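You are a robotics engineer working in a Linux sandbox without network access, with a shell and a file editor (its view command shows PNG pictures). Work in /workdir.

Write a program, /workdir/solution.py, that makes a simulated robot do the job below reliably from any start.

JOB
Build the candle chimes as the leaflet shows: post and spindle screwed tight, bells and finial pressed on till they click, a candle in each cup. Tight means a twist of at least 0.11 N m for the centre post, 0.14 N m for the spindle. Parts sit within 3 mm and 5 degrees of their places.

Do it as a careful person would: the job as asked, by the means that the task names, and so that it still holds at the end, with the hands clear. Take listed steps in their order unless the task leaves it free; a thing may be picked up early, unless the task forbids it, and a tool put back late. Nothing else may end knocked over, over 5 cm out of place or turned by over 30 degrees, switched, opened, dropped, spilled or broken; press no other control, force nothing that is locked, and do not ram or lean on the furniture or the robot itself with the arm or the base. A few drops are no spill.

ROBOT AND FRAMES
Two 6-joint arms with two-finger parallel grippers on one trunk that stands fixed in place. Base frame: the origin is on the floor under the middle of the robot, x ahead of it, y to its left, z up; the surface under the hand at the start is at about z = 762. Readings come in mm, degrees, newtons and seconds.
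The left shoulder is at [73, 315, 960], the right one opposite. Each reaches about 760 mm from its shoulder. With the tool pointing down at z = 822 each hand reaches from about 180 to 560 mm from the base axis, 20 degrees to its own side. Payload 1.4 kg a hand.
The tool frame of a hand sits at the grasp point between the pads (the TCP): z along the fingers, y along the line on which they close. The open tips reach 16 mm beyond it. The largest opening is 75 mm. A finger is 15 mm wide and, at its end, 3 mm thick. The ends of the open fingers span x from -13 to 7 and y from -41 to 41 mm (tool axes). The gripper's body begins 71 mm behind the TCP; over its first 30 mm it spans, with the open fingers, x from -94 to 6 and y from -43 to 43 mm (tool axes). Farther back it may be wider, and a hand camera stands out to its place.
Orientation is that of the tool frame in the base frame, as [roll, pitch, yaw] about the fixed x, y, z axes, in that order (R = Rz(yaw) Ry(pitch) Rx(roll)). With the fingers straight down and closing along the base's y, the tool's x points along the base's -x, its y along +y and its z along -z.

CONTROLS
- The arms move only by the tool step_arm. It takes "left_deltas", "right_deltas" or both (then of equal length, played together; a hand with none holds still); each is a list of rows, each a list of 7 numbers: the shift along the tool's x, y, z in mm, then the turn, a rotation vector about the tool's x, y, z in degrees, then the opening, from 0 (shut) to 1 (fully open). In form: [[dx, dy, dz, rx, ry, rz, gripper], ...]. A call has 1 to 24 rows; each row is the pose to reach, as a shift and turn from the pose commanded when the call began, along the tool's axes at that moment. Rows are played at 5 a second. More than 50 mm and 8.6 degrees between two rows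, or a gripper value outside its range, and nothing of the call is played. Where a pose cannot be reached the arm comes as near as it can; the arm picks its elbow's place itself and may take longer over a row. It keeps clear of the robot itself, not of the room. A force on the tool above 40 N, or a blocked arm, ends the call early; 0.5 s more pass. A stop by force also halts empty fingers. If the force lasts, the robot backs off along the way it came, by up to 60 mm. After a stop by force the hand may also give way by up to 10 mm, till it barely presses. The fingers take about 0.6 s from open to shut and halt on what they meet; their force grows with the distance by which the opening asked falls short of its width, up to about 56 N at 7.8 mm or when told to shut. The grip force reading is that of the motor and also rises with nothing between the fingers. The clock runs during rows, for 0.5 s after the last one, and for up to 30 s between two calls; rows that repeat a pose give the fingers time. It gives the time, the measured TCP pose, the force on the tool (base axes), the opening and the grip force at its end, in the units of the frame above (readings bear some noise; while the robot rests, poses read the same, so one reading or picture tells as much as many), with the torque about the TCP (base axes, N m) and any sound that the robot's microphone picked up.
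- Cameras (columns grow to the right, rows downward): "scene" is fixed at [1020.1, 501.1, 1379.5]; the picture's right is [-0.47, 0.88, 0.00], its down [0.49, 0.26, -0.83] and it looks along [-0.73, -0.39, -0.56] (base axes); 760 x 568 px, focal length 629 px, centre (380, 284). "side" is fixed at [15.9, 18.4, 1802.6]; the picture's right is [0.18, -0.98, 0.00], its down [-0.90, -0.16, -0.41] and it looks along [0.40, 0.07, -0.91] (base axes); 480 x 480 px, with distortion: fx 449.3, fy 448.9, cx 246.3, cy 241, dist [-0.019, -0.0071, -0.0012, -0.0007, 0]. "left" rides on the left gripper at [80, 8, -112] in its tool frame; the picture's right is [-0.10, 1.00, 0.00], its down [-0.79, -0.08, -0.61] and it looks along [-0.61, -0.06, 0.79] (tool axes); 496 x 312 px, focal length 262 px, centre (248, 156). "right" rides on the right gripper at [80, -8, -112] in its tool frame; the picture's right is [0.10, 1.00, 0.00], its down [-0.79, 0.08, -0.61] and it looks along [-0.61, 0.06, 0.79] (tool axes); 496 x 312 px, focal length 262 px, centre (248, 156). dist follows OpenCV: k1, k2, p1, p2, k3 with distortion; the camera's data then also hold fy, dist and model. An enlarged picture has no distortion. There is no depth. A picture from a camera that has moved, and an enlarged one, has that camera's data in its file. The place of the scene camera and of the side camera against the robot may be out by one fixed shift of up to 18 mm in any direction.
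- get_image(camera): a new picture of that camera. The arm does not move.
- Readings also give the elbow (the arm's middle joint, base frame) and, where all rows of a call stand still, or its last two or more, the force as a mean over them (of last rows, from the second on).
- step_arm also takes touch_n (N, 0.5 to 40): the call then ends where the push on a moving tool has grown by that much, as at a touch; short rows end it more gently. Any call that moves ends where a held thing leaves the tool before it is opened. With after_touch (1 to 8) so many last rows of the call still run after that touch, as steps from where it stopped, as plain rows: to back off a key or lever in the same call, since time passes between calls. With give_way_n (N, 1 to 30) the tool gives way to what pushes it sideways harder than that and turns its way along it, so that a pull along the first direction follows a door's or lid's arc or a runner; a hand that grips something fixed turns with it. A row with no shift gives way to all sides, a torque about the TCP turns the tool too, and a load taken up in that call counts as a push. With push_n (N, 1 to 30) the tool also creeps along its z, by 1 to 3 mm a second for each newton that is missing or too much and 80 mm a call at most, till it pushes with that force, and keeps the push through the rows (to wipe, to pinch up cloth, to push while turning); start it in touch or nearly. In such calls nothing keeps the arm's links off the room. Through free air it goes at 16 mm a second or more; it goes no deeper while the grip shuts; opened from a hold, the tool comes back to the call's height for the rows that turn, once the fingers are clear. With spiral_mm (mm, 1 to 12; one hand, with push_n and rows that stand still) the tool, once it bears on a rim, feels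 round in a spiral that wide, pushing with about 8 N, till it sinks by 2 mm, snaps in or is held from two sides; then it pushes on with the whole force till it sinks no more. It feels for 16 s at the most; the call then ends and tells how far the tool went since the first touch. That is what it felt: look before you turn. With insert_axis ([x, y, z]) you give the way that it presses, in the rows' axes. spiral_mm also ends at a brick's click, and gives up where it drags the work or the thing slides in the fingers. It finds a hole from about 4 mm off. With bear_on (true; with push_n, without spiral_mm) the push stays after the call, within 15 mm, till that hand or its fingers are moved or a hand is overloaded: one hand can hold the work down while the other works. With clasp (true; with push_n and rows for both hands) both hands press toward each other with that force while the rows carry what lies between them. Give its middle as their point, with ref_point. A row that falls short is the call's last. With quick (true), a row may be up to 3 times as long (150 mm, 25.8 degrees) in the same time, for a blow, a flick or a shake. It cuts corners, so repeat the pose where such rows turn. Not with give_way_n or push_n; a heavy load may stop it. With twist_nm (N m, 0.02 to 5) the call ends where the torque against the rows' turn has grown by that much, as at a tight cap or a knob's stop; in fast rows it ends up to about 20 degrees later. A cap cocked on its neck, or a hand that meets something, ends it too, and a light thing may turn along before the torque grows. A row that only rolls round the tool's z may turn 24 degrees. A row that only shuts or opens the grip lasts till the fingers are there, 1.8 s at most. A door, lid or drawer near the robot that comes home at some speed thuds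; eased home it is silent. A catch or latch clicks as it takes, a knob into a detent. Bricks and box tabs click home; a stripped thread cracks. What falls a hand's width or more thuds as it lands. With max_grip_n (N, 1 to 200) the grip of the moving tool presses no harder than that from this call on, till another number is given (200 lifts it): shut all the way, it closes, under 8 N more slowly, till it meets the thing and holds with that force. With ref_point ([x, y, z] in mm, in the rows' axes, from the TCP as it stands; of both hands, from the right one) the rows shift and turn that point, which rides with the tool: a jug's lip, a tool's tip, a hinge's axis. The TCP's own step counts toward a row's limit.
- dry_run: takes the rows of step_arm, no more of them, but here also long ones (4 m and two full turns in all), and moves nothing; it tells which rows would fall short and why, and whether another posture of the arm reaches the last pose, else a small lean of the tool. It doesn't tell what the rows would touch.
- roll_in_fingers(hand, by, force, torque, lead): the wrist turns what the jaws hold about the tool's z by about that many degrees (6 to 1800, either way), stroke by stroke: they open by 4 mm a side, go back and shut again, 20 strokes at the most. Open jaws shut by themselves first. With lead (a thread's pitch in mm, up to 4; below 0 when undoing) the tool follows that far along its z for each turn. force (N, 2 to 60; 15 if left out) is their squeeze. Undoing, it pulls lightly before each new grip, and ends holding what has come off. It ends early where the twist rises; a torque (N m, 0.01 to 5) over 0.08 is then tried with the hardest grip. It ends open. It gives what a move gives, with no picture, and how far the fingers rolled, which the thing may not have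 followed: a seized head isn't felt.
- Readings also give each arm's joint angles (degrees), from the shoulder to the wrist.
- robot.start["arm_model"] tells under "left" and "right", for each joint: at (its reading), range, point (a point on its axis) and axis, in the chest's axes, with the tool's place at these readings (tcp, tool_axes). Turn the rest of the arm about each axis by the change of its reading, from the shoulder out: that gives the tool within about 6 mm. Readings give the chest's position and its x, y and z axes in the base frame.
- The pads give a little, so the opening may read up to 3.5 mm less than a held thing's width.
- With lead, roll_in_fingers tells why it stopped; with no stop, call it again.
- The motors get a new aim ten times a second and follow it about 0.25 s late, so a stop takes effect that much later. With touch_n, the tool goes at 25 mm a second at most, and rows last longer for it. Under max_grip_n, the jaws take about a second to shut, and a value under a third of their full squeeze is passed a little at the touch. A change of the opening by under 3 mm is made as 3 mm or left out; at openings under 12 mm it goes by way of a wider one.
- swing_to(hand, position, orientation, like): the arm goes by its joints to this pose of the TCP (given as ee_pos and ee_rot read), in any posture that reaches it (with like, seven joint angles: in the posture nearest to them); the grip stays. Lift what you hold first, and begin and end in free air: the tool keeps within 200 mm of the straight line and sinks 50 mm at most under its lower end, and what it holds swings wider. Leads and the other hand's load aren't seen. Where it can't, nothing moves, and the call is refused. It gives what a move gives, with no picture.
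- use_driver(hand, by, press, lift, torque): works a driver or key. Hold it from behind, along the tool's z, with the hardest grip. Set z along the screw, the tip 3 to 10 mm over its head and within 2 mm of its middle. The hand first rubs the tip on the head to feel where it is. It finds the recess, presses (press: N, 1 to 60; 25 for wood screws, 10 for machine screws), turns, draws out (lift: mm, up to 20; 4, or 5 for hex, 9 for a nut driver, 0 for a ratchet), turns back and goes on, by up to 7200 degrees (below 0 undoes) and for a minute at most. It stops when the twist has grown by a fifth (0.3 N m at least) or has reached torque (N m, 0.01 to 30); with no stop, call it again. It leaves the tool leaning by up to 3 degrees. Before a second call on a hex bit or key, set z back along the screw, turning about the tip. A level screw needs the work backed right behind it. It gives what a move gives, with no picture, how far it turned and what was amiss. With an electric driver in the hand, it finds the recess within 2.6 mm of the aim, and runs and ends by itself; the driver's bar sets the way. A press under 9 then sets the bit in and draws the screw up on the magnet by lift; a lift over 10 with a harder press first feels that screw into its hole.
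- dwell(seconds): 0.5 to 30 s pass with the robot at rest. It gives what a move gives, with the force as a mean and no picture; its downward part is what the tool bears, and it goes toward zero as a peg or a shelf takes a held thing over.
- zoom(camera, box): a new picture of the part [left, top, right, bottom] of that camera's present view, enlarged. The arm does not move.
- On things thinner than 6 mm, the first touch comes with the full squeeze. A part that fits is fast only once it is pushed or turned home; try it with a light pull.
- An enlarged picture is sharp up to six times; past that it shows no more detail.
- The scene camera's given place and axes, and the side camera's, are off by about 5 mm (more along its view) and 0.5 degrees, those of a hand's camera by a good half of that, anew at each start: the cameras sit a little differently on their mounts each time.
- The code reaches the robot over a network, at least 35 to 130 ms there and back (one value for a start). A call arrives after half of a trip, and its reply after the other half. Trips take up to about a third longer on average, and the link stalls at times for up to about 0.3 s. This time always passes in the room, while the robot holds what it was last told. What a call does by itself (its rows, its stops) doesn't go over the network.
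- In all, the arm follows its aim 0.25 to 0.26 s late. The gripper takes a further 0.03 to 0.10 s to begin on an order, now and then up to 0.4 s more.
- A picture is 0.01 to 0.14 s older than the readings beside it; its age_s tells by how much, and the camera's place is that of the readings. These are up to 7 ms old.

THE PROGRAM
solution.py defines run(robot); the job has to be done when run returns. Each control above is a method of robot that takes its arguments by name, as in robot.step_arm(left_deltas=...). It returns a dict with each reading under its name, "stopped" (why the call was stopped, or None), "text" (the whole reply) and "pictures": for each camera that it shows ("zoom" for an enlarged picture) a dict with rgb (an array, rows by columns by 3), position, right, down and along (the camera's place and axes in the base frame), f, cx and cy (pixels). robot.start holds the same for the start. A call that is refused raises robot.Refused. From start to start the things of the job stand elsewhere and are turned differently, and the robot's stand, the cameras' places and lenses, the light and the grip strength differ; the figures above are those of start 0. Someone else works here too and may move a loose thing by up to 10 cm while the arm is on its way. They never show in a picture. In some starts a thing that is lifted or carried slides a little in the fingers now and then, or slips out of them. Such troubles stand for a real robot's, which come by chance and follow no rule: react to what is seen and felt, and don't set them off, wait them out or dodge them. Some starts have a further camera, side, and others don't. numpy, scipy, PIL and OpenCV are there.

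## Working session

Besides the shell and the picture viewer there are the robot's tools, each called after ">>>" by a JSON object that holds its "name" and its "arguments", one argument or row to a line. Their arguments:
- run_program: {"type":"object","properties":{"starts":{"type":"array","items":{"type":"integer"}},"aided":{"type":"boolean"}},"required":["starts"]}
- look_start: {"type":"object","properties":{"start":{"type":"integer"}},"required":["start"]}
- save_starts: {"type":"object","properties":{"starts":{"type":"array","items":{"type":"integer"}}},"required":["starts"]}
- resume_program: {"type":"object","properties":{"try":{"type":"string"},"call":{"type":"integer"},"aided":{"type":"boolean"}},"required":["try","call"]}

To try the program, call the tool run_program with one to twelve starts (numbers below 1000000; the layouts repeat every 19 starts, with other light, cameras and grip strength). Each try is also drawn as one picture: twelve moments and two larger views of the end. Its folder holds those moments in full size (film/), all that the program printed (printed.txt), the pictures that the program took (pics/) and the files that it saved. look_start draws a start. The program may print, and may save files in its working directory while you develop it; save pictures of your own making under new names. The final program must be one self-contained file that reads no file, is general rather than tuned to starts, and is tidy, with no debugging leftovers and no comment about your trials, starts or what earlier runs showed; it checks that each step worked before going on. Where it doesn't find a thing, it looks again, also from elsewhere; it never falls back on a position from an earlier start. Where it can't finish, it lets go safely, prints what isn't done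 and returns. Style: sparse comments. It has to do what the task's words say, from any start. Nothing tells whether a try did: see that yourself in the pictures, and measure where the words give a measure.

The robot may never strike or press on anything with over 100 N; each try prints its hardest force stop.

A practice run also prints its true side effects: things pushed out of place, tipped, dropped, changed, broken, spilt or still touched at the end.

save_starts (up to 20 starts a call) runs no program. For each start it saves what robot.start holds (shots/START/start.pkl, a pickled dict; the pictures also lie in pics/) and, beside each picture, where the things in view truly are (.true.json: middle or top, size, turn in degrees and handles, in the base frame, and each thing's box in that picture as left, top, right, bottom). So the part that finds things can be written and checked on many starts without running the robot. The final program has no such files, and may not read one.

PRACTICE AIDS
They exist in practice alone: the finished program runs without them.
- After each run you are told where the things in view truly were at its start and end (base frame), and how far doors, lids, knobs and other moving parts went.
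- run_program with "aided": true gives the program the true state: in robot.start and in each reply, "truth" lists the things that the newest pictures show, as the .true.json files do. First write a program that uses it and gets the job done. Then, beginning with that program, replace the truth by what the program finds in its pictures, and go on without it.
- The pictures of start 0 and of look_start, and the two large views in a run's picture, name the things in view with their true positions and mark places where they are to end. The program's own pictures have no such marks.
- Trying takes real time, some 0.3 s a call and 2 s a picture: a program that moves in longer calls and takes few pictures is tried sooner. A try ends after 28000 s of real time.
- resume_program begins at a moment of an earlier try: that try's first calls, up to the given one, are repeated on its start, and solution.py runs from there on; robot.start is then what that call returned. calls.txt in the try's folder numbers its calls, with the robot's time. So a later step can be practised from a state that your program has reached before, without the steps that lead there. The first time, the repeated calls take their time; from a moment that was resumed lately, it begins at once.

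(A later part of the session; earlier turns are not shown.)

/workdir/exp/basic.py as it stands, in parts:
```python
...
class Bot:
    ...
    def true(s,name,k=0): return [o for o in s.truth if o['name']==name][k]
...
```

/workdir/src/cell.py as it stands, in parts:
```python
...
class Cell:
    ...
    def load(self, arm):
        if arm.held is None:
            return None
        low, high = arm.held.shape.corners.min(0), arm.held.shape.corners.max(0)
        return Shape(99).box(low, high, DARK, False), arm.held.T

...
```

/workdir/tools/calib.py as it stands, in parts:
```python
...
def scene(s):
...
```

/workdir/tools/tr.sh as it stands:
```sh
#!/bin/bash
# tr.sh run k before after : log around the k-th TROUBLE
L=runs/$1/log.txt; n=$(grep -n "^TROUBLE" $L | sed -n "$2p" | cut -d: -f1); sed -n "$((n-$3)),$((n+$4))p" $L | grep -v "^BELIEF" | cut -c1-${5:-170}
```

>>> {"name": "run_program", "arguments": {
  "starts": [108,109,110,111,112,113,114,115]
}}

```text
start 108: the program ran to its end; ended at 1701 s after 1466 calls; force stops 0; side effects: none; picture: runs/038_start108/film.png
truly, at the start (base frame, mm): chime base middle [417.0, 8.0, 779.0], turned 164.0 degrees; chime candle middle [438.0, 322.0, 818.0], turned -92.0 degrees; chime candle middle [436.0, 277.0, 818.0], turned -92.0 degrees; chime candle middle [435.0, 232.0, 818.0], turned -92.0 degrees; chime candle middle [434.0, 187.0, 818.0], turned -92.0 degrees; bell arm middle [274.0, -20.0, 775.0], turned -78.0 degrees; vane wheel middle [440.0, -292.0, 806.0], turned 64.0 degrees; centre post middle [405.0, -139.0, 830.0], turned -101.0 degrees; spindle middle [284.0, -240.0, 773.0], turned 168.0 degrees; bell middle [343.0, 207.0, 777.0], turned -141.0 degrees; bell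 middle [557.0, 233.0, 777.0], turned 60.0 degrees; flame finial middle [406.0, 495.0, 771.0], turned -165.0 degrees; candle rack middle [436.0, 254.0, 775.0], turned -92.0 degrees; leaflet middle [687.0, -65.0, 895.0], turned -78.0 degrees
truly, at the end (base frame, mm): chime base middle [417.0, 9.0, 779.0], turned 166.0 degrees; chime candle middle [388.0, 60.0, 822.0], turned -28.0 degrees; chime candle middle [465.0, 37.0, 822.0], turned -65.0 degrees; chime candle middle [369.0, -19.0, 822.0], turned 178.0 degrees; chime candle middle [445.0, -39.0, 822.0], turned -125.0 degrees; bell arm middle [416.0, 9.0, 912.0], turned -15.0 degrees; vane wheel middle [417.0, 9.0, 963.0], turned 94.0 degrees; centre post middle [417.0, 9.0, 853.0], turned -76.0 degrees; spindle middle [417.0, 9.0, 951.0], turned -149.0 degrees; bell middle [360.0, 24.0, 921.0], turned 179.0 degrees; bell middle [472.0, -6.0, 921.0], turned 41.0 degrees; flame finial middle [416.0, 10.0, 1018.0], turned 146.0 degrees; travel candle middle [20.0, -570.0, 758.0], turned -168.0 degrees; candle rack middle [434.0, 256.0, 775.0], turned -92.0 degrees; tea light box middle [30.0, -670.0, 757.0], turned 178.0 degrees; votive box middle [-85.0, -570.0, 761.0], turned 176.0 degrees

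start 109: the program ran to its end; ended at 1308 s after 1026 calls; force stops 0; side effects: none; picture: runs/038_start109/film.png
truly, at the start (base frame, mm): chime base middle [404.0, 9.0, 779.0], turned 29.0 degrees; chime candle middle [521.0, 317.0, 818.0], turned -66.0 degrees; chime candle middle [539.0, 275.0, 818.0], turned -66.0 degrees; chime candle middle [557.0, 234.0, 818.0], turned -66.0 degrees; chime candle middle [575.0, 193.0, 818.0], turned -66.0 degrees; bell arm middle [310.0, -171.0, 775.0], turned -174.0 degrees; vane wheel middle [377.0, -323.0, 806.0], turned 99.0 degrees; centre post middle [558.0, -111.0, 830.0], turned -92.0 degrees; spindle middle [469.0, -170.0, 773.0], turned 58.0 degrees; bell middle [418.0, 220.0, 777.0], turned -60.0 degrees; bell middle [327.0, 365.0, 777.0], turned -115.0 degrees; flame finial middle [292.0, 265.0, 771.0], turned -129.0 degrees; candle rack middle [548.0, 255.0, 775.0], turned -66.0 degrees; leaflet middle [730.0, -147.0, 895.0], turned -96.0 degrees
truly, at the end (base frame, mm): chime base middle [404.0, 9.0, 779.0], turned 28.0 degrees; chime candle middle [420.0, 63.0, 822.0], turned -32.0 degrees; chime candle middle [351.0, 26.0, 822.0], turned -131.0 degrees; chime candle middle [458.0, -7.0, 822.0], turned -73.0 degrees; chime candle middle [388.0, -44.0, 822.0], turned -73.0 degrees; bell arm middle [405.0, 9.0, 912.0], turned -152.0 degrees; vane wheel middle [404.0, 9.0, 963.0], turned 137.0 degrees; centre post middle [404.0, 9.0, 853.0], turned -67.0 degrees; spindle middle [404.0, 9.0, 951.0], turned 180.0 degrees; bell middle [456.0, 37.0, 921.0], turned -95.0 degrees; bell middle [354.0, -19.0, 921.0], turned -166.0 degrees; flame finial middle [404.0, 9.0, 1018.0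], turned 130.0 degrees; travel candle middle [70.0, -620.0, 758.0], turned -168.0 degrees; tea light box middle [80.0, -720.0, 757.0], turned 178.0 degrees; votive box middle [-35.0, -620.0, 761.0], turned 176.0 degrees; candle rack middle [543.0, 258.0, 775.0], turned -66.0 degrees

start 110: the program ran to its end; ended at 1389 s after 1053 calls; force stops 0; side effects: none; picture: runs/038_start110/film.png
truly, at the start (base frame, mm): chime base middle [374.0, 3.0, 779.0], turned 41.0 degrees; chime candle middle [502.0, 298.0, 818.0], turned -82.0 degrees; chime candle middle [509.0, 253.0, 818.0], turned -82.0 degrees; chime candle middle [515.0, 208.0, 818.0], turned -82.0 degrees; chime candle middle [521.0, 164.0, 818.0], turned -82.0 degrees; bell arm middle [298.0, -298.0, 775.0], turned 126.0 degrees; vane wheel middle [479.0, -266.0, 806.0], turned 88.0 degrees; centre post middle [430.0, -143.0, 830.0], turned -100.0 degrees; spindle middle [354.0, -182.0, 773.0], turned -105.0 degrees; bell middle [428.0, 172.0, 777.0], turned 40.0 degrees; bell middle [300.0, 229.0, 777.0], turned -55.0 degrees; flame finial middle [364.0, 232.0, 771.0], turned 68.0 degrees; candle rack middle [512.0, 231.0, 775.0], turned -82.0 degrees; leaflet middle [682.0, -144.0, 895.0], turned -95.0 degrees
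truly, at the end (base frame, mm): chime base middle [374.0, 3.0, 779.0], turned 40.0 degrees; chime candle middle [378.0, 59.0, 822.0], turned -141.0 degrees; chime candle middle [318.0, 8.0, 822.0], turned 41.0 degrees; chime candle middle [432.0, -2.0, 822.0], turned -94.0 degrees; chime candle middle [369.0, -52.0, 822.0], turned -160.0 degrees; bell arm middle [374.0, 3.0, 912.0], turned -140.0 degrees; vane wheel middle [374.0, 4.0, 963.0], turned 121.0 degrees; centre post middle [374.0, 3.0, 853.0], turned -72.0 degrees; spindle middle [374.0, 3.0, 951.0], turned -172.0 degrees; bell middle [419.0, 40.0, 921.0], turned 42.0 degrees; bell middle [329.0, -34.0, 921.0], turned -74.0 degrees; flame finial middle [374.0, 4.0, 1018.0], turned 151.0 degrees; travel candle middle [70.0, -570.0, 758.0], turned -168.0 degrees; tea light box middle [80.0, -670.0, 757.0], turned 178.0 degrees; votive box middle [-35.0, -570.0, 761.0], turned 176.0 degrees; candle rack middle [511.0, 232.0, 775.0], turned -83.0 degrees

start 111: the program ran to its end; ended at 1508 s after 1203 calls; force stops 0; side effects: none; picture: runs/038_start111/film.png
truly, at the start (base frame, mm): chime base middle [455.0, 27.0, 779.0], turned 92.0 degrees; chime candle middle [491.0, 434.0, 818.0], turned -75.0 degrees; chime candle middle [502.0, 391.0, 818.0], turned -75.0 degrees; chime candle middle [513.0, 347.0, 818.0], turned -75.0 degrees; chime candle middle [525.0, 304.0, 818.0], turned -75.0 degrees; bell arm middle [302.0, -181.0, 775.0], turned 71.0 degrees; vane wheel middle [461.0, -255.0, 806.0], turned 177.0 degrees; centre post middle [513.0, -132.0, 830.0], turned -88.0 degrees; spindle middle [349.0, 166.0, 773.0], turned -138.0 degrees; bell middle [262.0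, 211.0, 777.0], turned -38.0 degrees; bell middle [419.0, 404.0, 777.0], turned -142.0 degrees; flame finial middle [475.0, 210.0, 771.0], turned -68.0 degrees; candle rack middle [508.0, 369.0, 775.0], turned -75.0 degrees
truly, at the end (base frame, mm): chime base middle [456.0, 27.0, 779.0], turned 91.0 degrees; chime candle middle [416.0, 66.0, 822.0], turned -140.0 degrees; chime candle middle [497.0, 69.0, 822.0], turned -57.0 degrees; chime candle middle [418.0, -13.0, 822.0], turned -97.0 degrees; chime candle middle [496.0, -11.0, 822.0], turned 47.0 degrees; bell arm middle [456.0, 28.0, 912.0], turned 91.0 degrees; vane wheel middle [456.0, 27.0, 963.0], turned -134.0 degrees; centre post middle [456.0, 27.0, 853.0], turned -71.0 degrees; spindle middle [456.0, 27.0, 951.0], turned 102.0 degrees; bell middle [458.0, -30.0, 921.0], turned -87.0 degrees; bell middle [455.0, 86.0, 921.0], turned 168.0 degrees; flame finial middle [457.0, 28.0, 1018.0], turned 161.0 degrees; travel candle middle [70.0, -520.0, 758.0], turned -168.0 degrees; candle rack middle [500.0, 368.0, 775.0], turned -75.0 degrees; votive box middle [-35.0, -520.0, 761.0], turned 176.0 degrees

start 112: the program ran to its end; ended at 1475 s after 1265 calls; force stops 0; side effects: none; picture: runs/038_start112/film.png
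truly, at the start (base frame, mm): chime base middle [499.0, 72.0, 779.0], turned -167.0 degrees; chime candle middle [633.0, 403.0, 818.0], turned -113.0 degrees; chime candle middle [616.0, 362.0, 818.0], turned -113.0 degrees; chime candle middle [598.0, 320.0, 818.0], turned -113.0 degrees; chime candle middle [581.0, 279.0, 818.0], turned -113.0 degrees; bell arm middle [318.0, -88.0, 775.0], turned -92.0 degrees; vane wheel middle [459.0, -230.0, 806.0], turned -15.0 degrees; centre post middle [534.0, -68.0, 830.0], turned -108.0 degrees; spindle middle [433.0, -88.0, 773.0], turned 125.0 degrees; bell middle [333.0, 282.0, 777.0], turned -17.0 degrees; bell middle [339.0, 162.0, 777.0], turned -90.0 degrees; flame finial middle [389.0, 419.0, 771.0], turned -171.0 degrees; candle rack middle [607.0, 341.0, 775.0], turned -113.0 degrees
truly, at the end (base frame, mm): chime base middle [499.0, 71.0, 779.0], turned -167.0 degrees; chime candle middle [529.0, 118.0, 822.0], turned -167.0 degrees; chime candle middle [451.0, 103.0, 822.0], turned -149.0 degrees; chime candle middle [546.0, 41.0, 822.0], turned 162.0 degrees; chime candle middle [469.0, 25.0, 822.0], turned -108.0 degrees; bell arm middle [498.0, 71.0, 912.0], turned -78.0 degrees; vane wheel middle [499.0, 71.0, 963.0], turned 20.0 degrees; centre post middle [499.0, 71.0, 853.0], turned -121.0 degrees; spindle middle [499.0, 71.0, 951.0], turned 178.0 degrees; bell middle [511.0, 14.0, 921.0], turned -36.0 degrees; bell middle [486.0, 128.0, 921.0], turned -89.0 degrees; flame finial middle [499.0, 71.0, 1018.0], turned 145.0 degrees; tea light box middle [130.0, -620.0, 757.0], turned 178.0 degrees; candle rack middle [595.0, 342.0, 775.0], turned -112.0 degrees

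start 113: the program ran to its end; ended at 1410 s after 1075 calls; force stops 0; side effects: none; picture: runs/038_start113/film.png
truly, at the start (base frame, mm): chime base middle [408.0, 61.0, 779.0], turned -100.0 degrees; chime candle middle [381.0, 377.0, 818.0], turned -80.0 degrees; chime candle middle [389.0, 333.0, 818.0], turned -80.0 degrees; chime candle middle [397.0, 289.0, 818.0], turned -80.0 degrees; chime candle middle [405.0, 244.0, 818.0], turned -80.0 degrees; bell arm middle [219.0, -39.0, 775.0], turned 95.0 degrees; vane wheel middle [308.0, -259.0, 806.0], turned -175.0 degrees; centre post middle [443.0, -109.0, 830.0], turned -83.0 degrees; spindle middle [345.0, -127.0, 773.0], turned -151.0 degrees; bell middle [599.0, 282.0, 777.0], turned -113.0 degrees; bell middle [260.0, 189.0, 777.0], turned -51.0 degrees; flame finial middle [271.0, 122.0, 771.0], turned 100.0 degrees; candle rack middle [393.0, 311.0, 775.0], turned -80.0 degrees; leaflet middle [689.0, -27.0, 895.0], turned -103.0 degrees
truly, at the end (base frame, mm): chime base middle [408.0, 62.0, 779.0], turned -101.0 degrees; chime candle middle [377.0, 108.0, 822.0], turned -24.0 degrees; chime candle middle [454.0, 93.0, 822.0], turned -80.0 degrees; chime candle middle [359.0, 30.0, 822.0], turned 177.0 degrees; chime candle middle [440.0, 17.0, 822.0], turned -122.0 degrees; bell arm middle [408.0, 63.0, 912.0], turned -11.0 degrees; vane wheel middle [409.0, 62.0, 963.0], turned -141.0 degrees; centre post middle [408.0, 62.0, 853.0], turned -69.0 degrees; spindle middle [408.0, 62.0, 951.0], turned 171.0 degrees; bell middle [351.0, 74.0, 921.0], turned -144.0 degrees; bell middle [465.0, 52.0, 921.0], turned -80.0 degrees; flame finial middle [409.0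, 62.0, 1018.0], turned -139.0 degrees; candle rack middle [393.0, 311.0, 775.0], turned -80.0 degrees; travel candle middle [20.0, -570.0, 758.0], turned -168.0 degrees; tea light box middle [30.0, -670.0, 757.0], turned 178.0 degrees; votive box middle [-85.0, -570.0, 761.0], turned 176.0 degrees

start 114: the program ran to its end; ended at 1335 s after 1067 calls; force stops 0; side effects: none; picture: runs/038_start114/film.png
truly, at the start (base frame, mm): chime base middle [395.0, 82.0, 779.0], turned 172.0 degrees; chime candle middle [421.0, 399.0, 818.0], turned -74.0 degrees; chime candle middle [433.0, 356.0, 818.0], turned -74.0 degrees; chime candle middle [446.0, 312.0, 818.0], turned -74.0 degrees; chime candle middle [459.0, 269.0, 818.0], turned -74.0 degrees; bell arm middle [316.0, -45.0, 775.0], turned 3.0 degrees; vane wheel middle [454.0, -249.0, 806.0], turned 93.0 degrees; centre post middle [447.0, -90.0, 830.0], turned -113.0 degrees; spindle middle [296.0, -197.0, 773.0], turned -92.0 degrees; bell middle [277.0, 417.0, 777.0], turned 88.0 degrees; bell middle [247.0, 166.0, 777.0], turned 32.0 degrees; flame finial middle [379.0, 467.0, 771.0], turned -7.0 degrees; candle rack middle [440.0, 334.0, 775.0], turned -74.0 degrees; leaflet middle [661.0, 81.0, 895.0], turned -107.0 degrees
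truly, at the end (base frame, mm): chime base middle [395.0, 82.0, 779.0], turned 171.0 degrees; chime candle middle [362.0, 127.0, 822.0], turned 58.0 degrees; chime candle middle [440.0, 115.0, 822.0], turned -59.0 degrees; chime candle middle [350.0, 49.0, 822.0], turned -118.0 degrees; chime candle middle [428.0, 37.0, 822.0], turned -118.0 degrees; bell arm middle [394.0, 82.0, 912.0], turned -9.0 degrees; vane wheel middle [395.0, 82.0, 963.0], turned 119.0 degrees; centre post middle [395.0, 82.0, 853.0], turned -114.0 degrees; spindle middle [395.0, 82.0, 951.0], turned -162.0 degrees; bell middle [452.0, 73.0, 921.0], turned -4.0 degrees; bell middle [337.0, 91.0, 921.0], turned 10.0 degrees; flame finial middle [396.0, 82.0, 1018.0], turned 159.0 degrees; candle rack middle [437.0, 334.0, 775.0], turned -74.0 degrees

start 115: the program ran to its end; ended at 1381 s after 1038 calls; force stops 0; side effects: none; picture: runs/038_start115/film.png
truly, at the start (base frame, mm): chime base middle [400.0, 21.0, 779.0], turned -92.0 degrees; chime candle middle [501.0, 319.0, 818.0], turned -92.0 degrees; chime candle middle [499.0, 274.0, 818.0], turned -92.0 degrees; chime candle middle [497.0, 229.0, 818.0], turned -92.0 degrees; chime candle middle [496.0, 184.0, 818.0], turned -92.0 degrees; bell arm middle [357.0, -153.0, 775.0], turned -18.0 degrees; vane wheel middle [446.0, -346.0, 806.0], turned -31.0 degrees; centre post middle [493.0, -93.0, 830.0], turned -87.0 degrees; spindle middle [227.0, -21.0, 773.0], turned 29.0 degrees; bell middle [219.0, 76.0, 777.0], turned 162.0 degrees; bell middle [413.0, 172.0, 777.0], turned 134.0 degrees; flame finial middle [545.0, 387.0, 771.0], turned 54.0 degrees; candle rack middle [498.0, 252.0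, 775.0], turned -92.0 degrees; leaflet middle [679.0, 35.0, 895.0], turned -86.0 degrees
truly, at the end (base frame, mm): chime base middle [400.0, 21.0, 779.0], turned -92.0 degrees; chime candle middle [363.0, 61.0, 822.0], turned -134.0 degrees; chime candle middle [441.0, 59.0, 822.0], turned -78.0 degrees; chime candle middle [358.0, -17.0, 822.0], turned 167.0 degrees; chime candle middle [437.0, -19.0, 822.0], turned -110.0 degrees; bell arm middle [401.0, 21.0, 912.0], turned -2.0 degrees; vane wheel middle [400.0, 21.0, 963.0], turned 18.0 degrees; centre post middle [400.0, 21.0, 853.0], turned -67.0 degrees; spindle middle [400.0, 21.0, 951.0], turned -150.0 degrees; bell middle [343.0, 22.0, 921.0], turned 165.0 degrees; bell middle [459.0, 19.0, 921.0], turned 132.0 degrees; flame finial middle [400.0, 21.0, 1018.0], turned 154.0 degrees; travel candle middle [20.0, -620.0, 758.0], turned -168.0 degrees; candle rack middle [496.0, 255.0, 775.0], turned -92.0 degrees; flapjack middle [523.0, 694.0, 779.0], turned -171.0 degrees
```

```bash
cd /workdir; for d in runs/038_*; do echo "== $d $(grep -c 'NO SIDE' $d/log.txt)"; grep -h "TROUBLE\|STOPPED\|CRASH\|END\|^ tight \|ASKEW\|REFIT" $d/log.txt | cut -c1-140 | tr '\n' '|'; echo; grep -h "LEAN" $d/log.txt | sed 's/ LEAN //' | tr '\n' '|'; echo; grep BELIEF $d/log.txt | tail -1 | tr ';' '\n' | grep "base\|candle" | tr '\n' ';'; echo; cat $d/printed.txt | head -5; done; for d in runs/037_start103; do grep -h "LEAN" $d/log.txt | sed 's/ LEAN //' | tr '\n' '|'; echo; grep BELIEF $d/log.txt | tail -1; done
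```

```text
== runs/038_start108 0
 tight True | ASKEW -0.7 | ASKEW -0.8 | ASKEW -0.6 | tight True | ASKEW -0.8 |TROUBLE Trouble("the wheel doesn't sit right") t1631 #1393 verify:1982 <leave:1968 <straighten:2021 <crown:2232 <perform:2302 <build:2327 |END t1701 cpu233 MB413 |
candle 0.3 |candle 0.0 |candle 0.4 |candle 1.3 |candle 0.2 |candle 0.4 |candle 0.0 |candle 3.9 |candle 3.2 |candle 4.1 |wheel 2.9 |wheel 2.7 |wheel 2.8 |wheel 1.8 |candle 0.6 |candle 0.2 |candle 0.2 |candle 3.9 |
BELIEF base 402,12,778 y76 t0; candle 431,-35,821 y56 t0; candle 355,-16,821 y0 t0; candle 450,40,821 y115 t0; candle 373,62,821 y141 t3;
== runs/038_start109 1
 tight False | tight True | ASKEW 0.5 | tight True | ASKEW 0.3 |END t1308 cpu131 MB387 |
candle 0.8 |candle 0.6 |candle 0.2 |candle 0.2 |candle 0.2 |candle 3.4 |candle 0.5 |candle 0.2 |candle 0.2 |wheel 2.9 |wheel 0.1 |candle 0.2 |candle 0.9 |candle 0.2 |candle 0.1 |
BELIEF base 412,20,778 y29 t0; candle 398,-33,821 y107 t0; candle 466,6,821 y108 t0; candle 359,35,822 y51 t0; candle 426,74,821 y146 t0;
== runs/038_start110 1
 tight False | tight True | ASKEW -0.8 | tight False | tight True | ASKEW -0.8 |TROUBLE Trouble("the candle doesn't sit right") t1198 #874 verify:1982 <leave:1968 <straighten:2021 <place_wheel:2094 <perform:2302 <build:2|END t1389 cpu145 MB392 |
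candle 0.2 |candle 1.2 |candle 0.3 |candle 0.4 |candle 0.3 |candle 3.8 |candle 0.2 |candle 2.4 |candle 0.3 |candle 0.1 |wheel 3.3 |wheel 0.1 |candle 0.3 |candle 2.9 |candle 0.3 |candle 0.4 |
BELIEF base 371,2,778 y40 t0; candle 367,-52,822 y16 t0; candle 431,-1,821 y82 t2; candle 316,7,822 y-142 t0; candle 375,58,821 y36 t0;
== runs/038_start111 0
 tight True | REFIT True candle pad in part [ 2.5 10.6 76.7] cpu0.7 lean 54 |TROUBLE Trouble("the candle doesn't sit right") t407 #273 verify:1982 <leave:1968 <place:1986 <place_candle:2068 <perform:2302 <build:2327 | REFIT True candle pad in part [-2.1  3.1 99.4] cpu0.7 lean 54 | REFIT False candle pad in part [-2.1  3.1 99.4] cpu0.6 lean 54 |TROUBLE Lost("the candle isn't where it was") t472 #334 verify:1982 <leave:1968 <place:1986 <place_candle:2068 <perform:2302 <build:2327 | REFIT False candle pad in part [-5.2  0.1 67.8] cpu0.8 lean 67 | ASKEW 0.1 | tight True | ASKEW -0.2 |END t1508 cpu181 MB409 |
candle 1.5 |candle 0.8 |candle 4.1 |candle 0.1 |candle 0.4 |candle 0.2 |candle 0.2 |candle 0.5 |candle 0.2 |wheel 1.5 |candle 0.3 |candle 0.2 |candle 0.5 |candle 0.1 |
BELIEF base 451,28,778 y1 t0; candle 413,-11,822 y80 t0; candle 490,68,821 y120 t0; candle 411,67,822 y42 t0; candle 492,-9,822 y63 t0;
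== runs/038_start112 0
 tight True |TROUBLE Slipped('the candle would not go on') t523 #429 enter:1945 <bring:1961 <place:1986 <place_candle:2068 <perform:2302 <build:2327 | REFIT True candle pad in part [-2.5  5.3 68.7] cpu0.7 lean 55 | ASKEW 0.2 | tight True | ASKEW -0.3 |END t1474 cpu169 MB413 |
candle 0.5 |candle 0.2 |candle 0.6 |candle 0.3 |candle 0.3 |candle 0.2 |candle 1.3 |candle 0.3 |wheel 3.7 |wheel 0.2 |candle 0.9 |candle 0.9 |candle 2.9 |candle 0.9 |
BELIEF base 495,72,778 y12 t0; candle 466,25,822 y73 t0; candle 543,42,822 y-19 t0; candle 446,104,821 y35 t2; candle 525,119,821 y15 t0;
== runs/038_start113 1
 tight True |TROUBLE Trouble("the candle doesn't sit right") t494 #361 verify:1982 <leave:1968 <place:1986 <place_candle:2068 <perform:2302 <build:2327 | ASKEW -0.4 | tight True | ASKEW -0.2 |END t1410 cpu189 MB389 |
candle 0.4 |candle 0.2 |candle 0.4 |candle 0.7 |candle 0.6 |candle 0.7 |candle 0.5 |candle 0.9 |wheel 0.3 |candle 0.5 |candle 0.7 |candle 0.4 |candle 0.9 |
BELIEF base 401,64,778 y80 t0; candle 434,19,821 y57 t0; candle 355,32,821 y1 t0; candle 447,96,821 y109 t0; candle 369,110,822 y160 t0;
== runs/038_start114 0
 tight True | ASKEW -0.2 | tight True | ASKEW -0.3 |END t1335 cpu163 MB409 |
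candle 0.2 |candle 0.6 |candle 0.4 |candle 1.0 |candle 0.1 |candle 0.4 |candle 0.4 |candle 3.8 |candle 2.7 |candle 0.4 |wheel 1.0 |candle 0.6 |candle 0.7 |candle 0.7 |candle 0.7 |
BELIEF base 393,83,778 y81 t0; candle 426,38,822 y63 t0; candle 348,50,821 y60 t0; candle 438,116,821 y124 t0; candle 360,129,822 y-113 t0;
== runs/038_start115 1
 tight True | ASKEW 0.3 |TROUBLE Lost("the bell isn't where it was") t690 #520 review:1746 <check:1735 <approach:1753 <station:2146 <screw:2167 <place_spindle:2086 <| ASKEW 0.2 | tight True | ASKEW 0.5 |END t1381 cpu187 MB389 |
candle 0.2 |candle 0.5 |candle 0.3 |candle 0.5 |candle 0.2 |candle 3.0 |candle 0.9 |candle 0.4 |candle 0.5 |wheel 3.2 |wheel 0.7 |candle 0.4 |candle 1.5 |candle 0.4 |candle 0.4 |
BELIEF base 397,18,778 y87 t0; candle 434,-21,822 y66 t0; candle 355,-18,822 y-10 t1; candle 438,56,822 y106 t0; candle 360,60,822 y44 t0;
candle 0.3 |candle 0.1 |candle 0.2 |candle 0.6 |candle 0.5 |candle 0.2 |candle 0.5 |candle 0.6 |wheel 0.1 |candle 0.3 |candle 0.4 |candle 0.3 |candle 0.6 |
BELIEF base 418,92,778 y53 t0; leaflet 660,88,894 y-88 t0; rack 476,358,774 y104 t0; candle 426,37,822 y31 t0; candle 473,100,822 y93 t0; candle 363,83,822 y36 t0; candle 409,148,822 y-146 t0; wheel 418,93,963 y122 t0; post 418,92,852 y56 t0; bell 371,127,921 y-54 t0; arm 418,92,912 y143 t0; spindle 418,92,950 y38 t0; bell 465,58,921 y46 t0; finial 418,93,1017 y-32 t0; 
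```

```bash
cd /workdir && for d in 037_start103 038_start111 038_start113; do echo == $d; awk '/-- inspect/{f=1} f' runs/$d/log.txt | cut -c1-150 | head -22;  done
```

```text
== 037_start103
-- inspect 
  #1038 t1381 L13 426.1mm 76.8d g34 > 248.3 469.4 984.4 F2,2,2 M0.01 op34.1 sq0   
   @1039 scene: rack 90/0.0 
   @1040 scene: cand 77/0.0 
 LEAN candle 0.3 
   @1041 scene: cand 81/0.2 
 LEAN candle 0.4 
   @1042 scene: cand 83/0.1 
 LEAN candle 0.3 
 LEAN candle 0.6 
DONE 
BELIEF base 418,92,778 y53 t0; leaflet 660,88,894 y-88 t0; rack 476,358,774 y104 t0; candle 426,37,822 y31 t0; candle 473,100,822 y93 t0; candle 363,8
  #1043 t1383 L2 0.0mm 0.0d g36 > 247.9 469.8 984.5 F1,0,1 M-0.02 op37.0 sq0   
  #1044 t1384 R2 0.0mm 0.0d g36 > 248.0 -467.1 983.9 F-0,0,-1 M-0.03 op36.1 sq0   
END t1384 cpu155 MB386 
== 038_start111
-- inspect 
  #1195 t1506 L16 494.7mm 75.8d g34 > 246.7 468.7 986.1 F2,2,1 M-0.04 op33.9 sq0   
   @1196 scene: rack 90/0.1 
   @1197 scene: cand 80/0.1 
 LEAN candle 0.3 
   @1198 scene: cand 77/0.1 
   @1199 side: cand 62/0.2 cand 68/0.3 
 LEAN candle 0.2 
 LEAN candle 0.5 
   @1200 scene: cand 84/0.0 
   @1201 side: cand 76/0.1 
 LEAN candle 0.1 
DONE 
BELIEF base 451,28,778 y1 t0; leaflet 716,56,894 y-78 t0; rack 496,369,775 y103 t0; candle 413,-11,822 y80 t0; candle 490,68,821 y120 t0; candle 411,6
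  #1202 t1507 L2 0.0mm 0.0d g36 > 246.7 469.2 985.1 F1,0,1 M0.01 op37.1 sq0   
  #1203 t1508 R2 0.0mm 0.0d g36 > 247.7 -465.7 983.9 F-0,1,-0 M-0.02 op36.3 sq0   
END t1508 cpu181 MB409 
== 038_start113
-- inspect 
  #1069 t1407 L14 454.5mm 81.0d g34 > 244.9 469.8 985.8 F1,-0,-0 M-0.01 op34.1 sq0   
   @1070 scene: rack 92/0.0 
   @1071 scene: cand 84/0.1 
 LEAN candle 0.5 
 LEAN candle 0.7 
   @1072 scene: cand 82/0.1 
 LEAN candle 0.4 
   @1073 scene: cand 90/0.0 
 LEAN candle 0.9 
DONE 
BELIEF base 401,64,778 y80 t0; leaflet 688,-28,894 y-102 t0; rack 383,313,775 y100 t0; candle 434,19,821 y57 t0; candle 355,32,821 y1 t0; candle 447,9
  #1074 t1409 L2 0.0mm 0.0d g36 > 244.9 469.8 985.8 F1,1,0 M-0.05 op34.1 sq0   
  #1075 t1410 R2 0.0mm 0.0d g36 > 246.4 -475.5 985.5 F-0,0,-1 M-0.01 op37.2 sq0   
END t1410 cpu189 MB389 
```

```bash
cd /workdir && cat exp/r73.py; grep -n "CANDLE\|STEP\|LEAN\|-- screw\|-- press\|^ tight" runs/036_start73/log.txt | cut -c1-120; python3 - <<'P'
import json,glob
f=sorted(glob.glob('/workdir/shots/*/pics/*scene.true.json'))[0]
j=json.load(open(f)); 
for o in (j if isinstance(j,list) else j.get('things',j)):
    if 'base' in o['name'] or 'chime candle' in o['name']: print(o)
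P
```

```text
UNTIL=99
RESUME='/workdir/runs/032_start73/ck_6.pkl'
_LAST={}
def _watch_truth(s,*a,**k):
    for j,o in enumerate(getattr(s,'truth',None) or []):
        if o['name']=='chime candle':
            key=min(list(_LAST)+[None],key=lambda q: 25 if q is None else np.hypot(q[0]-o['centre'][0],q[1]-o['centre'][1])) or tuple(o['centre'][:2])
            if abs(_LAST.get(key,0)-o['tilt'])>=1.5: say('CANDLE',key,'tilt',_LAST.get(key,0),'->',o['tilt'],o['centre']); _LAST[key]=o['tilt']
            _LAST.setdefault(key,0)
_wrap(Cell,'shoot',after=_watch_truth)
_sw=Job.swing; _CNT=[0]
def _swing(s,arm,part,angle,newtons=0.0,lift=0.0,**o):
    if part.name=='spindle' and lift:
        _CNT[0]+=1
        if _CNT[0]==9: say('BRUSH'); _sw(s,arm,part,angle/2,0,lift); _sw(s,arm,part,angle/2,0,-15); s.rise(arm,15); return
    return _sw(s,arm,part,angle,newtons,lift,**o)
Job.swing=_swing
4:STEP 6 spindle screwed tight 
32:STEP 6 spindle screwed tight 
133:-- screw spindle 
196:CANDLE (495.0, 68.0) tilt 0 -> 2 [496.0, 68.0, 822.0] 
297:CANDLE (495.0, 68.0) tilt 2 -> 4 [497.0, 69.0, 822.0] 
321: tight False 
341: tight True 
363:STEP 7 bell 1 pressed on 
408:-- press bell 
428:STEP 8 bell 2 pressed on 
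474:-- press bell 
518:STEP 9 vane wheel on the spindle 
520: LEAN candle 0.1 
522: LEAN candle 0.4 
524: LEAN candle 4.3 
547:CANDLE (495.0, 68.0) tilt 4 -> 2 [495.0, 68.0, 830.0] 
567: LEAN candle 1.6 
568: LEAN candle 0.8 
631:STEP 10 finial pressed on 
726:-- press finial 
767: LEAN wheel 0.1 
772: LEAN candle 0.4 
774: LEAN candle 0.1 
776: LEAN candle 2.0 
777: LEAN candle 0.9 
{'name': 'chime base', 'centre': [395.0, 82.0, 779.0], 'size': [156.0, 156.0, 34.0], 'yaw': 172.0, 'tilt': 0, 'foot_top_z': [762.0, 796.0], 'box': [280, 297, 383, 369]}
{'name': 'chime candle', 'centre': [421.0, 399.0, 818.0], 'size': [13.0, 13.0, 100.0], 'yaw': -74.0, 'tilt': 0, 'foot_top_z': [768.0, 868.0], 'box': [526, 352, 544, 409]}
{'name': 'chime candle', 'centre': [433.0, 356.0, 818.0], 'size': [13.0, 13.0, 100.0], 'yaw': -74.0, 'tilt': 0, 'foot_top_z': [768.0, 868.0], 'box': [490, 347, 506, 404]}
{'name': 'chime candle', 'centre': [446.0, 312.0, 818.0], 'size': [13.0, 13.0, 100.0], 'yaw': -74.0, 'tilt': 0, 'foot_top_z': [768.0, 868.0], 'box': [456, 342, 470, 399]}
{'name': 'chime candle', 'centre': [459.0, 269.0, 818.0], 'size': [13.0, 13.0, 100.0], 'yaw': -74.0, 'tilt': 0, 'foot_top_z': [768.0, 868.0], 'box': [422, 338, 434, 394]}
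```

```bash
cd /workdir && for d in 038_start108 038_start110 038_start112; do echo == $d; grep -n "STEP\|LEAN\|VERIFIED cand\|TROUBLE" runs/$d/log.txt | cut -c1-100; done
```

```text
== 038_start108
78:STEP 0 post screwed tight 
253:STEP 1 candle 1 in its cup 
317: VERIFIED candle 0.2,0.9,0.2 tilt 0.2 yaw -21 
319: LEAN candle 0.3 
322:STEP 2 candle 2 in its cup 
377: VERIFIED candle 1.0,-0.4,-0.1 tilt 0.1 yaw -79 
379: LEAN candle 0.0 
382:STEP 3 candle 3 in its cup 
430: VERIFIED candle -0.5,0.2,-0.4 tilt 0.3 yaw 40 
431: LEAN candle 0.4 
434:STEP 4 candle 4 in its cup 
485: VERIFIED candle -1.4,0.4,-0.6 tilt 1.0 yaw 83 
487: LEAN candle 1.3 
490:STEP 5 bell arm on the post 
548:STEP 6 spindle screwed tight 
915:STEP 7 bell 1 pressed on 
985:STEP 8 bell 2 pressed on 
1201:STEP 9 vane wheel on the spindle 
1204: LEAN candle 0.2 
1206: LEAN candle 0.4 
1208: LEAN candle 0.0 
1211: LEAN candle 3.9 
1250: VERIFIED candle -0.9,-0.7,-0.2 tilt 3.3 yaw 78 
1252: LEAN candle 3.2 
1291: VERIFIED candle -1.0,-0.9,-0.1 tilt 3.6 yaw 69 
1293: LEAN candle 4.1 
1331: VERIFIED candle -0.8,-0.1,-0.2 tilt 2.2 yaw 66 
1414:STEP 10 finial pressed on 
1579: LEAN wheel 2.9 
1618: LEAN wheel 2.7 
1661:TROUBLE Trouble("the wheel doesn't sit right") t1631 #1393 verify:1982 <leave:1968 <straighten:
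1667:STEP 10 finial pressed on 
1697: LEAN wheel 2.8 
1739: LEAN wheel 1.8 
1744: LEAN candle 0.6 
1746: LEAN candle 0.2 
1748: LEAN candle 0.2 
1751: LEAN candle 3.9 
== 038_start110
75:STEP 0 post screwed tight 
284:STEP 1 candle 1 in its cup 
334: VERIFIED candle 0.6,0.7,-0.0 tilt 0.1 yaw -24 
336: LEAN candle 0.2 
339:STEP 2 candle 2 in its cup 
393: VERIFIED candle -0.2,1.1,-0.1 tilt 0.8 yaw 38 
395: LEAN candle 1.2 
398:STEP 3 candle 3 in its cup 
461: VERIFIED candle 0.6,-0.5,0.1 tilt 0.1 yaw 180 
463: LEAN candle 0.3 
466:STEP 4 candle 4 in its cup 
525: VERIFIED candle -0.5,-0.2,-0.2 tilt 0.3 yaw -1 
527: LEAN candle 0.4 
530:STEP 5 bell arm on the post 
592:STEP 6 spindle screwed tight 
860:STEP 7 bell 1 pressed on 
934:STEP 8 bell 2 pressed on 
994:STEP 9 vane wheel on the spindle 
996: LEAN candle 0.3 
998: LEAN candle 3.8 
1047:TROUBLE Trouble("the candle doesn't sit right") t1198 #874 verify:1982 <leave:1968 <straighten:
1053:STEP 9 vane wheel on the spindle 
1055: LEAN candle 0.2 
1057: LEAN candle 2.4 
1058: LEAN candle 0.3 
1060: LEAN candle 0.1 
1130:STEP 10 finial pressed on 
1219: LEAN wheel 3.3 
1261: LEAN wheel 0.1 
1267: LEAN candle 0.3 
1269: LEAN candle 2.9 
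1270: LEAN candle 0.3 
1272: LEAN candle 0.4 
== 038_start112
78:STEP 0 post screwed tight 
266:STEP 1 candle 1 in its cup 
320: VERIFIED candle 0.9,0.3,-0.1 tilt 0.4 yaw 61 
322: LEAN candle 0.5 
325:STEP 2 candle 2 in its cup 
509:TROUBLE Slipped('the candle would not go on') t523 #429 enter:1945 <bring:1961 <place:1986 <plac
520:STEP 2 candle 2 in its cup 
661: VERIFIED candle -0.0,0.6,-0.0 tilt 0.4 yaw -32 
663: LEAN candle 0.2 
666:STEP 3 candle 3 in its cup 
723: VERIFIED candle 0.8,-0.4,0.0 tilt 0.5 yaw 21 
725: LEAN candle 0.6 
728:STEP 4 candle 4 in its cup 
785: VERIFIED candle -0.4,-0.6,-0.0 tilt 0.4 yaw 1 
787: LEAN candle 0.3 
790:STEP 5 bell arm on the post 
850:STEP 6 spindle screwed tight 
1132:STEP 7 bell 1 pressed on 
1195:STEP 8 bell 2 pressed on 
1257:STEP 9 vane wheel on the spindle 
1259: LEAN candle 0.3 
1261: LEAN candle 0.2 
1262: LEAN candle 1.3 
1265: LEAN candle 0.3 
1327:STEP 10 finial pressed on 
1463: LEAN wheel 3.7 
1501: LEAN wheel 0.2 
1507: LEAN candle 0.9 
1509: LEAN candle 0.9 
1511: LEAN candle 2.9 
1513: LEAN candle 0.9 
```

```bash
cd /workdir && awk '/STEP 2 candle/{c++} c==1' runs/038_start111/log.txt | cut -c1-150 | grep -v "^  #.*L1 \|^  #.*R1 " | head -75
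```

```text
STEP 2 candle 2 in its cup 
-- take candle 
 route right 3 cpu0.4 
  #493 t654 R21 516.3mm 117.0d g28 > 249.6 -466.4 985.2 F1,-0,-0 M0.02 op28.5 sq0   
 OPTION cpu1: 93 left [('lean 30 toward 4', array([503.7, 348.9, 843. ])), ('lean 30 toward -18', array([408.3, -10.8, 847. ]))] 
-- grasp left candle 
-- approach left candle 
  #499 t658 L10 295.8mm 40.8d g36 > 503.3 349.7 907.1 F-1,-0,-0 M-0.02 op36.3 sq0   
-- check left candle 
   @500 left: cand 90/0.9 cand 97/2.6 
   @501 scene: cand 14/0.3 cand 94/1.1 
   @502 scene: base 88/0.0 rack 91/0.2 whee 87/0.0 spin 82/0.0 fini 71/0.0 bell 76/0.0 bell 78/0.1 
  #503 t662 L8 53.6mm 1.5d g36 touch_=18 > 499.3 348.5 856.4 F-4,-1,-1 M0.00 op36.3 sq0   
   @504 left: fing 91/0.0 fing 93/0.0 cand 86/0.5 cand 93/0.8 
  #505 t663 L3 12.9mm 0.3d g36 touch_=18 > 500.4 348.6 844.1 F-0,1,0 M0.03 op36.3 sq0   
   @506 left: fing 85/0.0 fing 87/0.0 cand 90/0.3 
  #507 t664 L2 2.0mm 0.1d g36 > 500.7 348.6 842.3 F-0,1,1 M0.03 op36.3 sq0   
  #508 t665 L2 0.4mm 0.2d g36 > 500.9 348.4 841.5 F-2,0,0 M-0.02 op36.3 sq0   
  #509 t666 L2 0.9mm 0.1d g36 > 502.1 349.1 842.6 F-2,0,1 M-0.01 op36.3 sq0   
  #510 t669 L3 0.0mm 0.0d g0 max_gr=12 > 502.5 349.6 842.2 F-1,-0,0 M0.03 op11.7 sq13   
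  #511 t671 L6 47.6mm 0.3d g0 > 497.9 350.0 883.4 F-0,0,0 M0.02 op11.7 sq14   
   @512 left: fing 38/0.0 fing 59/0.0 cand 69/2.1 cand 82/2.4 
 in hand -0.6,-2.4,1.5 tilt 0.2 yaw -0 
 route left 4 cpu1.0 
  #513 t677 L22 378.1mm 21.2d g0 > 405.9 -11.7 876.0 F1,0,1 M0.01 op11.7 sq13   
-- enter left base 
   @514 left: fing 39/0.0 fing 68/0.0 base 86/1.1 cand 68/0.3 cand 78/0.8 post 85/0.4 cand 88/0.6 
   @515 scene: base 71/0.1 base 90/0.4 cand 66/0.4 cand 66!4/7.6 
  #516 t679 L2 9.8mm 0.5d g0 > 406.7 -10.4 866.9 F2,-4,1 M-0.01 op11.7 sq13   
   @517 left: fing 39/0.0 fing 66/0.0 base 82/1.6 cand 67/0.3 cand 76/0.8 post 83/0.2 cand 92/0.2 
   @518 scene: base 89/0.2 cand 65/0.6 cand 72/0.9 
   @523 left: fing 38/0.0 fing 68/0.0 base 85/0.4 cand 66/0.0 cand 69/0.5 post 88/0.2 cand 90/0.2 
   @524 scene: base 90/0.1 cand 69/0.2 cand 70/1.6 
 hover -0.4,-0.4,19.9 tilt 0.2 yaw 1 
  #526 t686 L2 3.9mm 0.1d g0 > 408.2 -10.2 864.5 F1,0,1 M-0.03 op11.7 sq14   
  #527 t687 L4 4.4mm 0.2d g0 > 407.1 -11.1 861.7 F-1,1,2 M-0.06 op11.7 sq13   
  #528 t689 L4 4.4mm 0.2d g0 > 407.8 -9.9 856.5 F-1,-0,-0 M-0.02 op11.7 sq14   
  #529 t690 L2 3.0mm 0.1d g0 > 407.8 -8.8 852.1 F-3,2,1 M0.02 op11.7 sq13   
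  #530 t691 L2 2.5mm 0.0d g0 > 407.4 -9.4 851.3 F-1,0,1 M0.01 op11.7 sq14   
  #531 t692 L3 3.5mm 0.0d g0 > 406.7 -10.0 848.1 F0,1,1 M-0.01 op11.7 sq14   
  #532 t693 L3 3.3mm 0.1d g0 > 406.9 -10.1 845.3 F-1,1,3 M0.01 op11.7 sq14   
  #533 t694 L2 2.8mm 0.0d g0 > 407.2 -9.8 845.1 F-1,1,2 M-0.03 op11.7 sq13   
 sunk 0.2,0.0,-0.6 tilt 0.1 yaw 1 
   @534 left: fing 38/0.0 fing 71/0.0 base 89/1.3 cand 61/0.0 cand 67/5.1 
   @535 scene: base 89/0.1 cand 70/0.0 cand 67/0.3 
-- release left base 
  #537 t697 L3 0.0mm 0.0d g28 > 406.8 -8.6 844.2 F-0,0,0 M-0.01 op28.9 sq0   
  #538 t699 L8 70.0mm 0.3d g28 > 406.9 -7.9 907.3 F0,-1,1 M-0.02 op28.9 sq0   
   @539 left: fing 93/0.0 fing 91/0.0 base 91/0.5 cand 88/0.9 post 83/0.1 cand 92/0.3 
   @540 scene: base 89/0.0 cand 76/0.5 
 VERIFIED candle 1.5,1.5,0.0 tilt 0.4 yaw 81 
   @541 scene: cand 76/0.1 
 LEAN candle 0.8 
BELIEF base 452,28,778 y1 t0; leaflet 716,56,894 y-78 t0; rack 502,371,775 y103 t0; candle 414,-11,822 y83 t0; candle 497,393,818 y103 t0; candle 487,
CHECKPOINT 3 call 541 t699 cpu96 
STEP 3 candle 3 in its cup 
-- take candle 
 OPTION cpu1: 95 left [('lean 15 toward 4', array([494. , 393. , 843.3])), ('lean 15 toward 22', array([487.9,  68.8, 847.1]))] 
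-- grasp left candle 
-- approach left candle 
 route left 3 cpu0.2 
  #547 t706 L18 418.1mm 25.5d g36 > 490.7 394.0 902.2 F1,0,0 M0.02 op36.7 sq0   
-- check left candle 
   @548 left: fing 95/0.0 cand 89/2.1 cand 93/0.3 
   @549 side: cand 82!3/1.2 
   @550 scene: base 89/0.0 rack 78/0.3 whee 87/0.0 spin 80/0.0 fini 80/0.0 bell 77/0.0 bell 80/0.0 
  #551 t709 L7 49.0mm 0.3d g36 touch_=18 > 488.7 392.8 857.3 F0,-0,0 M-0.02 op36.7 sq0   
   @552 left: fing 93/0.0 fing 95/0.0 cand 89/0.2 cand 95/0.5 
  #553 t711 L3 12.5mm 0.7d g36 touch_=18 > 491.4 392.6 843.9 F5,1,-1 M-0.06 op36.7 sq0   
   @554 left: fing 87/0.0 fing 91/0.0 cand 88/0.9 
  #555 t712 L2 1.1mm 0.3d g36 > 490.9 393.6 842.1 F1,-1,-1 M-0.01 op36.7 sq0   
  #556 t713 L2 0.5mm 0.2d g36 > 490.9 393.5 841.8 F-1,1,1 M0.03 op36.7 sq0   
  #557 t714 L2 1.0mm 0.3d g36 > 490.8 393.1 841.8 F-1,-1,0 M0.00 op36.7 sq0   
  #558 t717 L3 0.0mm 0.0d g0 max_gr=12 > 490.1 393.2 840.4 F-1,-0,0 M0.00 op11.7 sq13   
  #559 t719 L6 46.2mm 0.3d g0 > 485.1 391.5 880.7 F0,-1,-1 M-0.02 op11.7 sq13   
```

```bash
cd /workdir && awk '/STEP 2 candle/{c++} c==1' runs/038_start112/log.txt | cut -c1-130 | grep -v "^  #" | head -64; echo ======; tools/tr.sh 038_start113 1 50 0 130 | grep -v "^  #"
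```

```text
STEP 2 candle 2 in its cup 
-- take candle 
 OPTION cpu0: 59 left [('lean 60 toward 8', array([586.5, 323.6, 839. ])), ('lean 60 toward -87', array([544. ,  51.7, 843.2]))] 
-- grasp left candle 
-- approach left candle 
 route left 4 cpu0.2 
-- check left candle 
   @276 left: cand 92/1.3 cand 92/1.0 
   @277 scene: cand 9/0.1 cand 91/2.6 
   @278 scene: base 85/0.0 rack 91/0.2 whee 92/0.0 arm 87/0.0 spin 84/0.0 bell 71/0.0 bell 75/0.0 
   @280 left: fing 88/0.0 fing 87/0.0 cand 93/1.7 cand 93/0.3 cand 95/0.2 
   @282 left: fing 81/0.0 fing 85/0.0 cand 95/0.5 
   @288 left: fing 39/0.0 fing 69/0.0 cand 88/2.0 
 in hand 1.0,-2.1,1.4 tilt 0.4 yaw 0 
 route left 4 cpu0.5 
-- enter left base 
   @290 scene: base 82/0.0 cand 63/6.1 cand 61/6.6 
   @296 left: fing 40/0.0 fing 61/0.0 base 78/1.6 cand 85/0.2 whee 66/2.6 arm 84/0.1 post 61/0.3 spin 77/0.6 cand 98/0.3 
   @297 scene: base 84/0.0 cand 66/0.1 cand 61/0.1 
 hover -1.5,-0.7,16.3 tilt 0.2 yaw 1 
 sunk 1.3,1.0,16.5 tilt 0.5 yaw 1 
   @305 left: fing 41/0.0 fing 64/0.0 base 83/1.0 cand 87/0.1 
   @306 scene: base 85/0.0 cand 66/0.6 cand 59/3.1 
   @308 left: fing 40/0.0 fing 67/0.0 base 64!3/1.0 base 77/2.3 cand 85/0.0 whee 65/0.6 arm 83/0.3 post 59/1.3 spin 84/0.0 cand 92
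   @309 scene: base 81/1.2 cand 65/0.2 cand 61/2.1 
 hover -1.4,-0.3,19.4 tilt 0.5 yaw 1 
 sunk 3.3,-0.2,19.0 tilt 0.9 yaw 1 
   @317 left: fing 40/0.0 fing 68/0.0 base 79/0.4 cand 87/0.1 
   @318 scene: base 83/0.1 cand 67/0.5 cand 61/0.4 
   @320 left: fing 39/0.0 fing 67/0.0 base 87/0.1 cand 88/0.0 whee 66/1.5 arm 84/0.2 post 67/0.1 spin 80/0.1 cand 96/0.0 
   @321 scene: base 84/0.0 cand 65/0.1 cand 61/0.6 
   @327 left: fing 39/0.0 fing 67/0.0 base 86/0.7 cand 86/0.1 whee 68/1.0 arm 86/0.1 post 62/0.2 spin 84/0.1 cand 96/0.0 
   @328 scene: base 84/0.0 cand 67/0.2 cand 60/0.5 
 hover 0.4,-0.0,19.9 tilt 0.2 yaw 1 
 sunk 0.4,-1.0,15.7 tilt 0.6 yaw 1 
   @335 left: fing 39/0.0 fing 69/0.0 base 75/1.0 cand 88/0.0 
   @336 scene: base 86/0.0 cand 62/0.2 cand 59/1.4 
   @338 left: fing 39/0.0 fing 71/0.0 base 85/0.2 cand 87/0.1 whee 69/1.1 arm 84/0.1 post 65/0.1 spin 85/0.1 cand 98/0.0 
   @339 scene: base 85/0.0 cand 66/0.0 cand 61/2.3 
   @345 left: fing 37/0.0 fing 73/0.0 base 87/0.9 cand 88/0.0 whee 69/1.3 arm 86/0.1 post 61/0.1 spin 81/0.1 cand 95/0.0 
   @346 scene: base 85/0.0 cand 70/0.4 cand 61/0.9 
 hover 0.3,-0.0,20.4 tilt 0.4 yaw 2 
 sunk 1.6,-2.6,14.9 tilt 1.0 yaw 2 
   @353 left: fing 38/0.0 fing 74/0.0 base 80/1.5 cand 84/0.1 
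   @354 scene: base 85/0.0 cand 74/0.6 
   @356 left: fing 38/0.0 fing 73/0.0 base 81/0.6 cand 86/0.2 whee 70/1.3 arm 82/0.1 post 64/0.2 spin 79/0.1 cand 92/0.1 
   @357 scene: base 84/0.0 cand 56/0.3 cand 62/3.2 
 hover 1.0,0.3,21.5 tilt 0.4 yaw 2 
 sunk 2.6,-0.1,16.1 tilt 1.0 yaw 2 
   @367 left: fing 36/0.0 fing 74/0.0 base 84/0.3 cand 86/0.1 
   @368 scene: base 86/0.0 cand 70/0.1 cand 63/3.0 
   @370 left: fing 35/0.0 fing 78/0.0 base 86/0.6 cand 86/0.2 whee 65/1.0 arm 80/0.3 post 64/0.1 spin 74/0.0 cand 94/0.0 
   @371 scene: base 85/0.0 cand 73/0.3 
   @376 left: fing 37/0.0 fing 77/0.0 base 85/0.4 cand 88/0.1 whee 66/0.9 arm 85/0.1 post 66/0.2 spin 79/0.1 cand 97/0.0 
   @377 scene: base 85/0.0 cand 64/1.0 cand 67/1.4 
 hover -0.1,0.5,20.6 tilt 0.5 yaw 2 
 sunk 2.1,-1.3,16.7 tilt 0.7 yaw 3 
   @383 left: fing 35/0.0 fing 76/0.0 base 75/0.3 cand 81/0.1 
   @384 scene: base 85/0.0 cand 62/0.8 cand 63/0.7 
   @386 left: fing 34/0.0 fing 77/0.0 base 80/0.7 cand 79/0.2 whee 66/1.5 arm 85/0.3 post 65/0.2 spin 74/0.0 cand 91/0.0 
   @387 scene: base 86/0.0 cand 69/0.0 cand 61/2.4 
 hover -0.3,0.4,20.2 tilt 0.1 yaw 3 
 sunk 1.3,-0.6,14.3 tilt 0.6 yaw 4 
   @396 left: fing 34/0.0 fing 78/0.0 base 83/0.1 cand 81/0.1 
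======
   @321 left: fing 39/0.0 fing 62/0.0 cand 67/1.3 cand 65/2.9 
 in hand -1.1,1.1,1.0 tilt 1.3 yaw 0 
-- enter left base 
   @323 left: fing 55/0.0 fing 70/0.0 base 88/1.5 cand 66/0.3 cand 75/2.3 post 71/0.4 cand 84/0.1 cand 86/0.3 
   @325 left: fing 55/0.0 fing 65/0.0 base 86/1.3 cand 55/0.2 cand 76/3.9 post 66/0.1 cand 79/0.1 cand 84/0.1 
   @328 left: fing 53/0.0 fing 77/0.0 base 84/1.9 cand 75/0.5 post 61/0.1 cand 86/0.1 cand 88/0.0 
   @330 left: fing 55/0.0 fing 75/0.0 base 85/0.6 cand 73/0.3 post 67/0.1 cand 85/0.0 cand 82/0.1 
 hover -0.4,0.1,19.8 tilt 0.6 yaw -4 
 sunk -0.7,-0.7,17.5 tilt 0.4 yaw -5 
   @334 left: fing 54/0.0 fing 79/0.0 base 87/0.6 cand 74/0.3 
   @336 left: fing 54/0.0 fing 80/0.0 base 87/0.4 cand 73/0.5 post 66/0.2 cand 70/0.1 cand 84/0.1 
   @342 left: fing 53/0.0 fing 80/0.0 base 88/0.4 cand 67/0.4 cand 66/3.4 post 68/0.2 cand 85/0.0 cand 87/0.0 
 hover 0.0,0.3,20.0 tilt 0.1 yaw -6 
 sunk 0.2,2.3,-0.8 tilt 0.3 yaw -6 
   @352 left: fing 53/0.0 fing 75/0.0 base 90/0.9 cand 72/0.2 cand 77/0.6 
-- release left base 
   @356 left: fing 96/0.0 base 88/0.2 cand 77/2.3 post 75/0.3 cand 74/0.0 cand 78/0.0 
   @357 scene: base 86/0.0 cand 57/2.2 cand 68/2.3 
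   @360 left: base 86/6.0 cand 80/1.5 post 66/0.4 cand 88/0.0 cand 86/0.2 
   @361 scene: base 80/1.7 cand 62!3/1.9 cand 75!3/3.0 
TROUBLE Trouble("the candle doesn't sit right") t494 #361 verify:1982 <leave:1968 <place:1986 <place_candle:2068 <perform:2302 <bu
```

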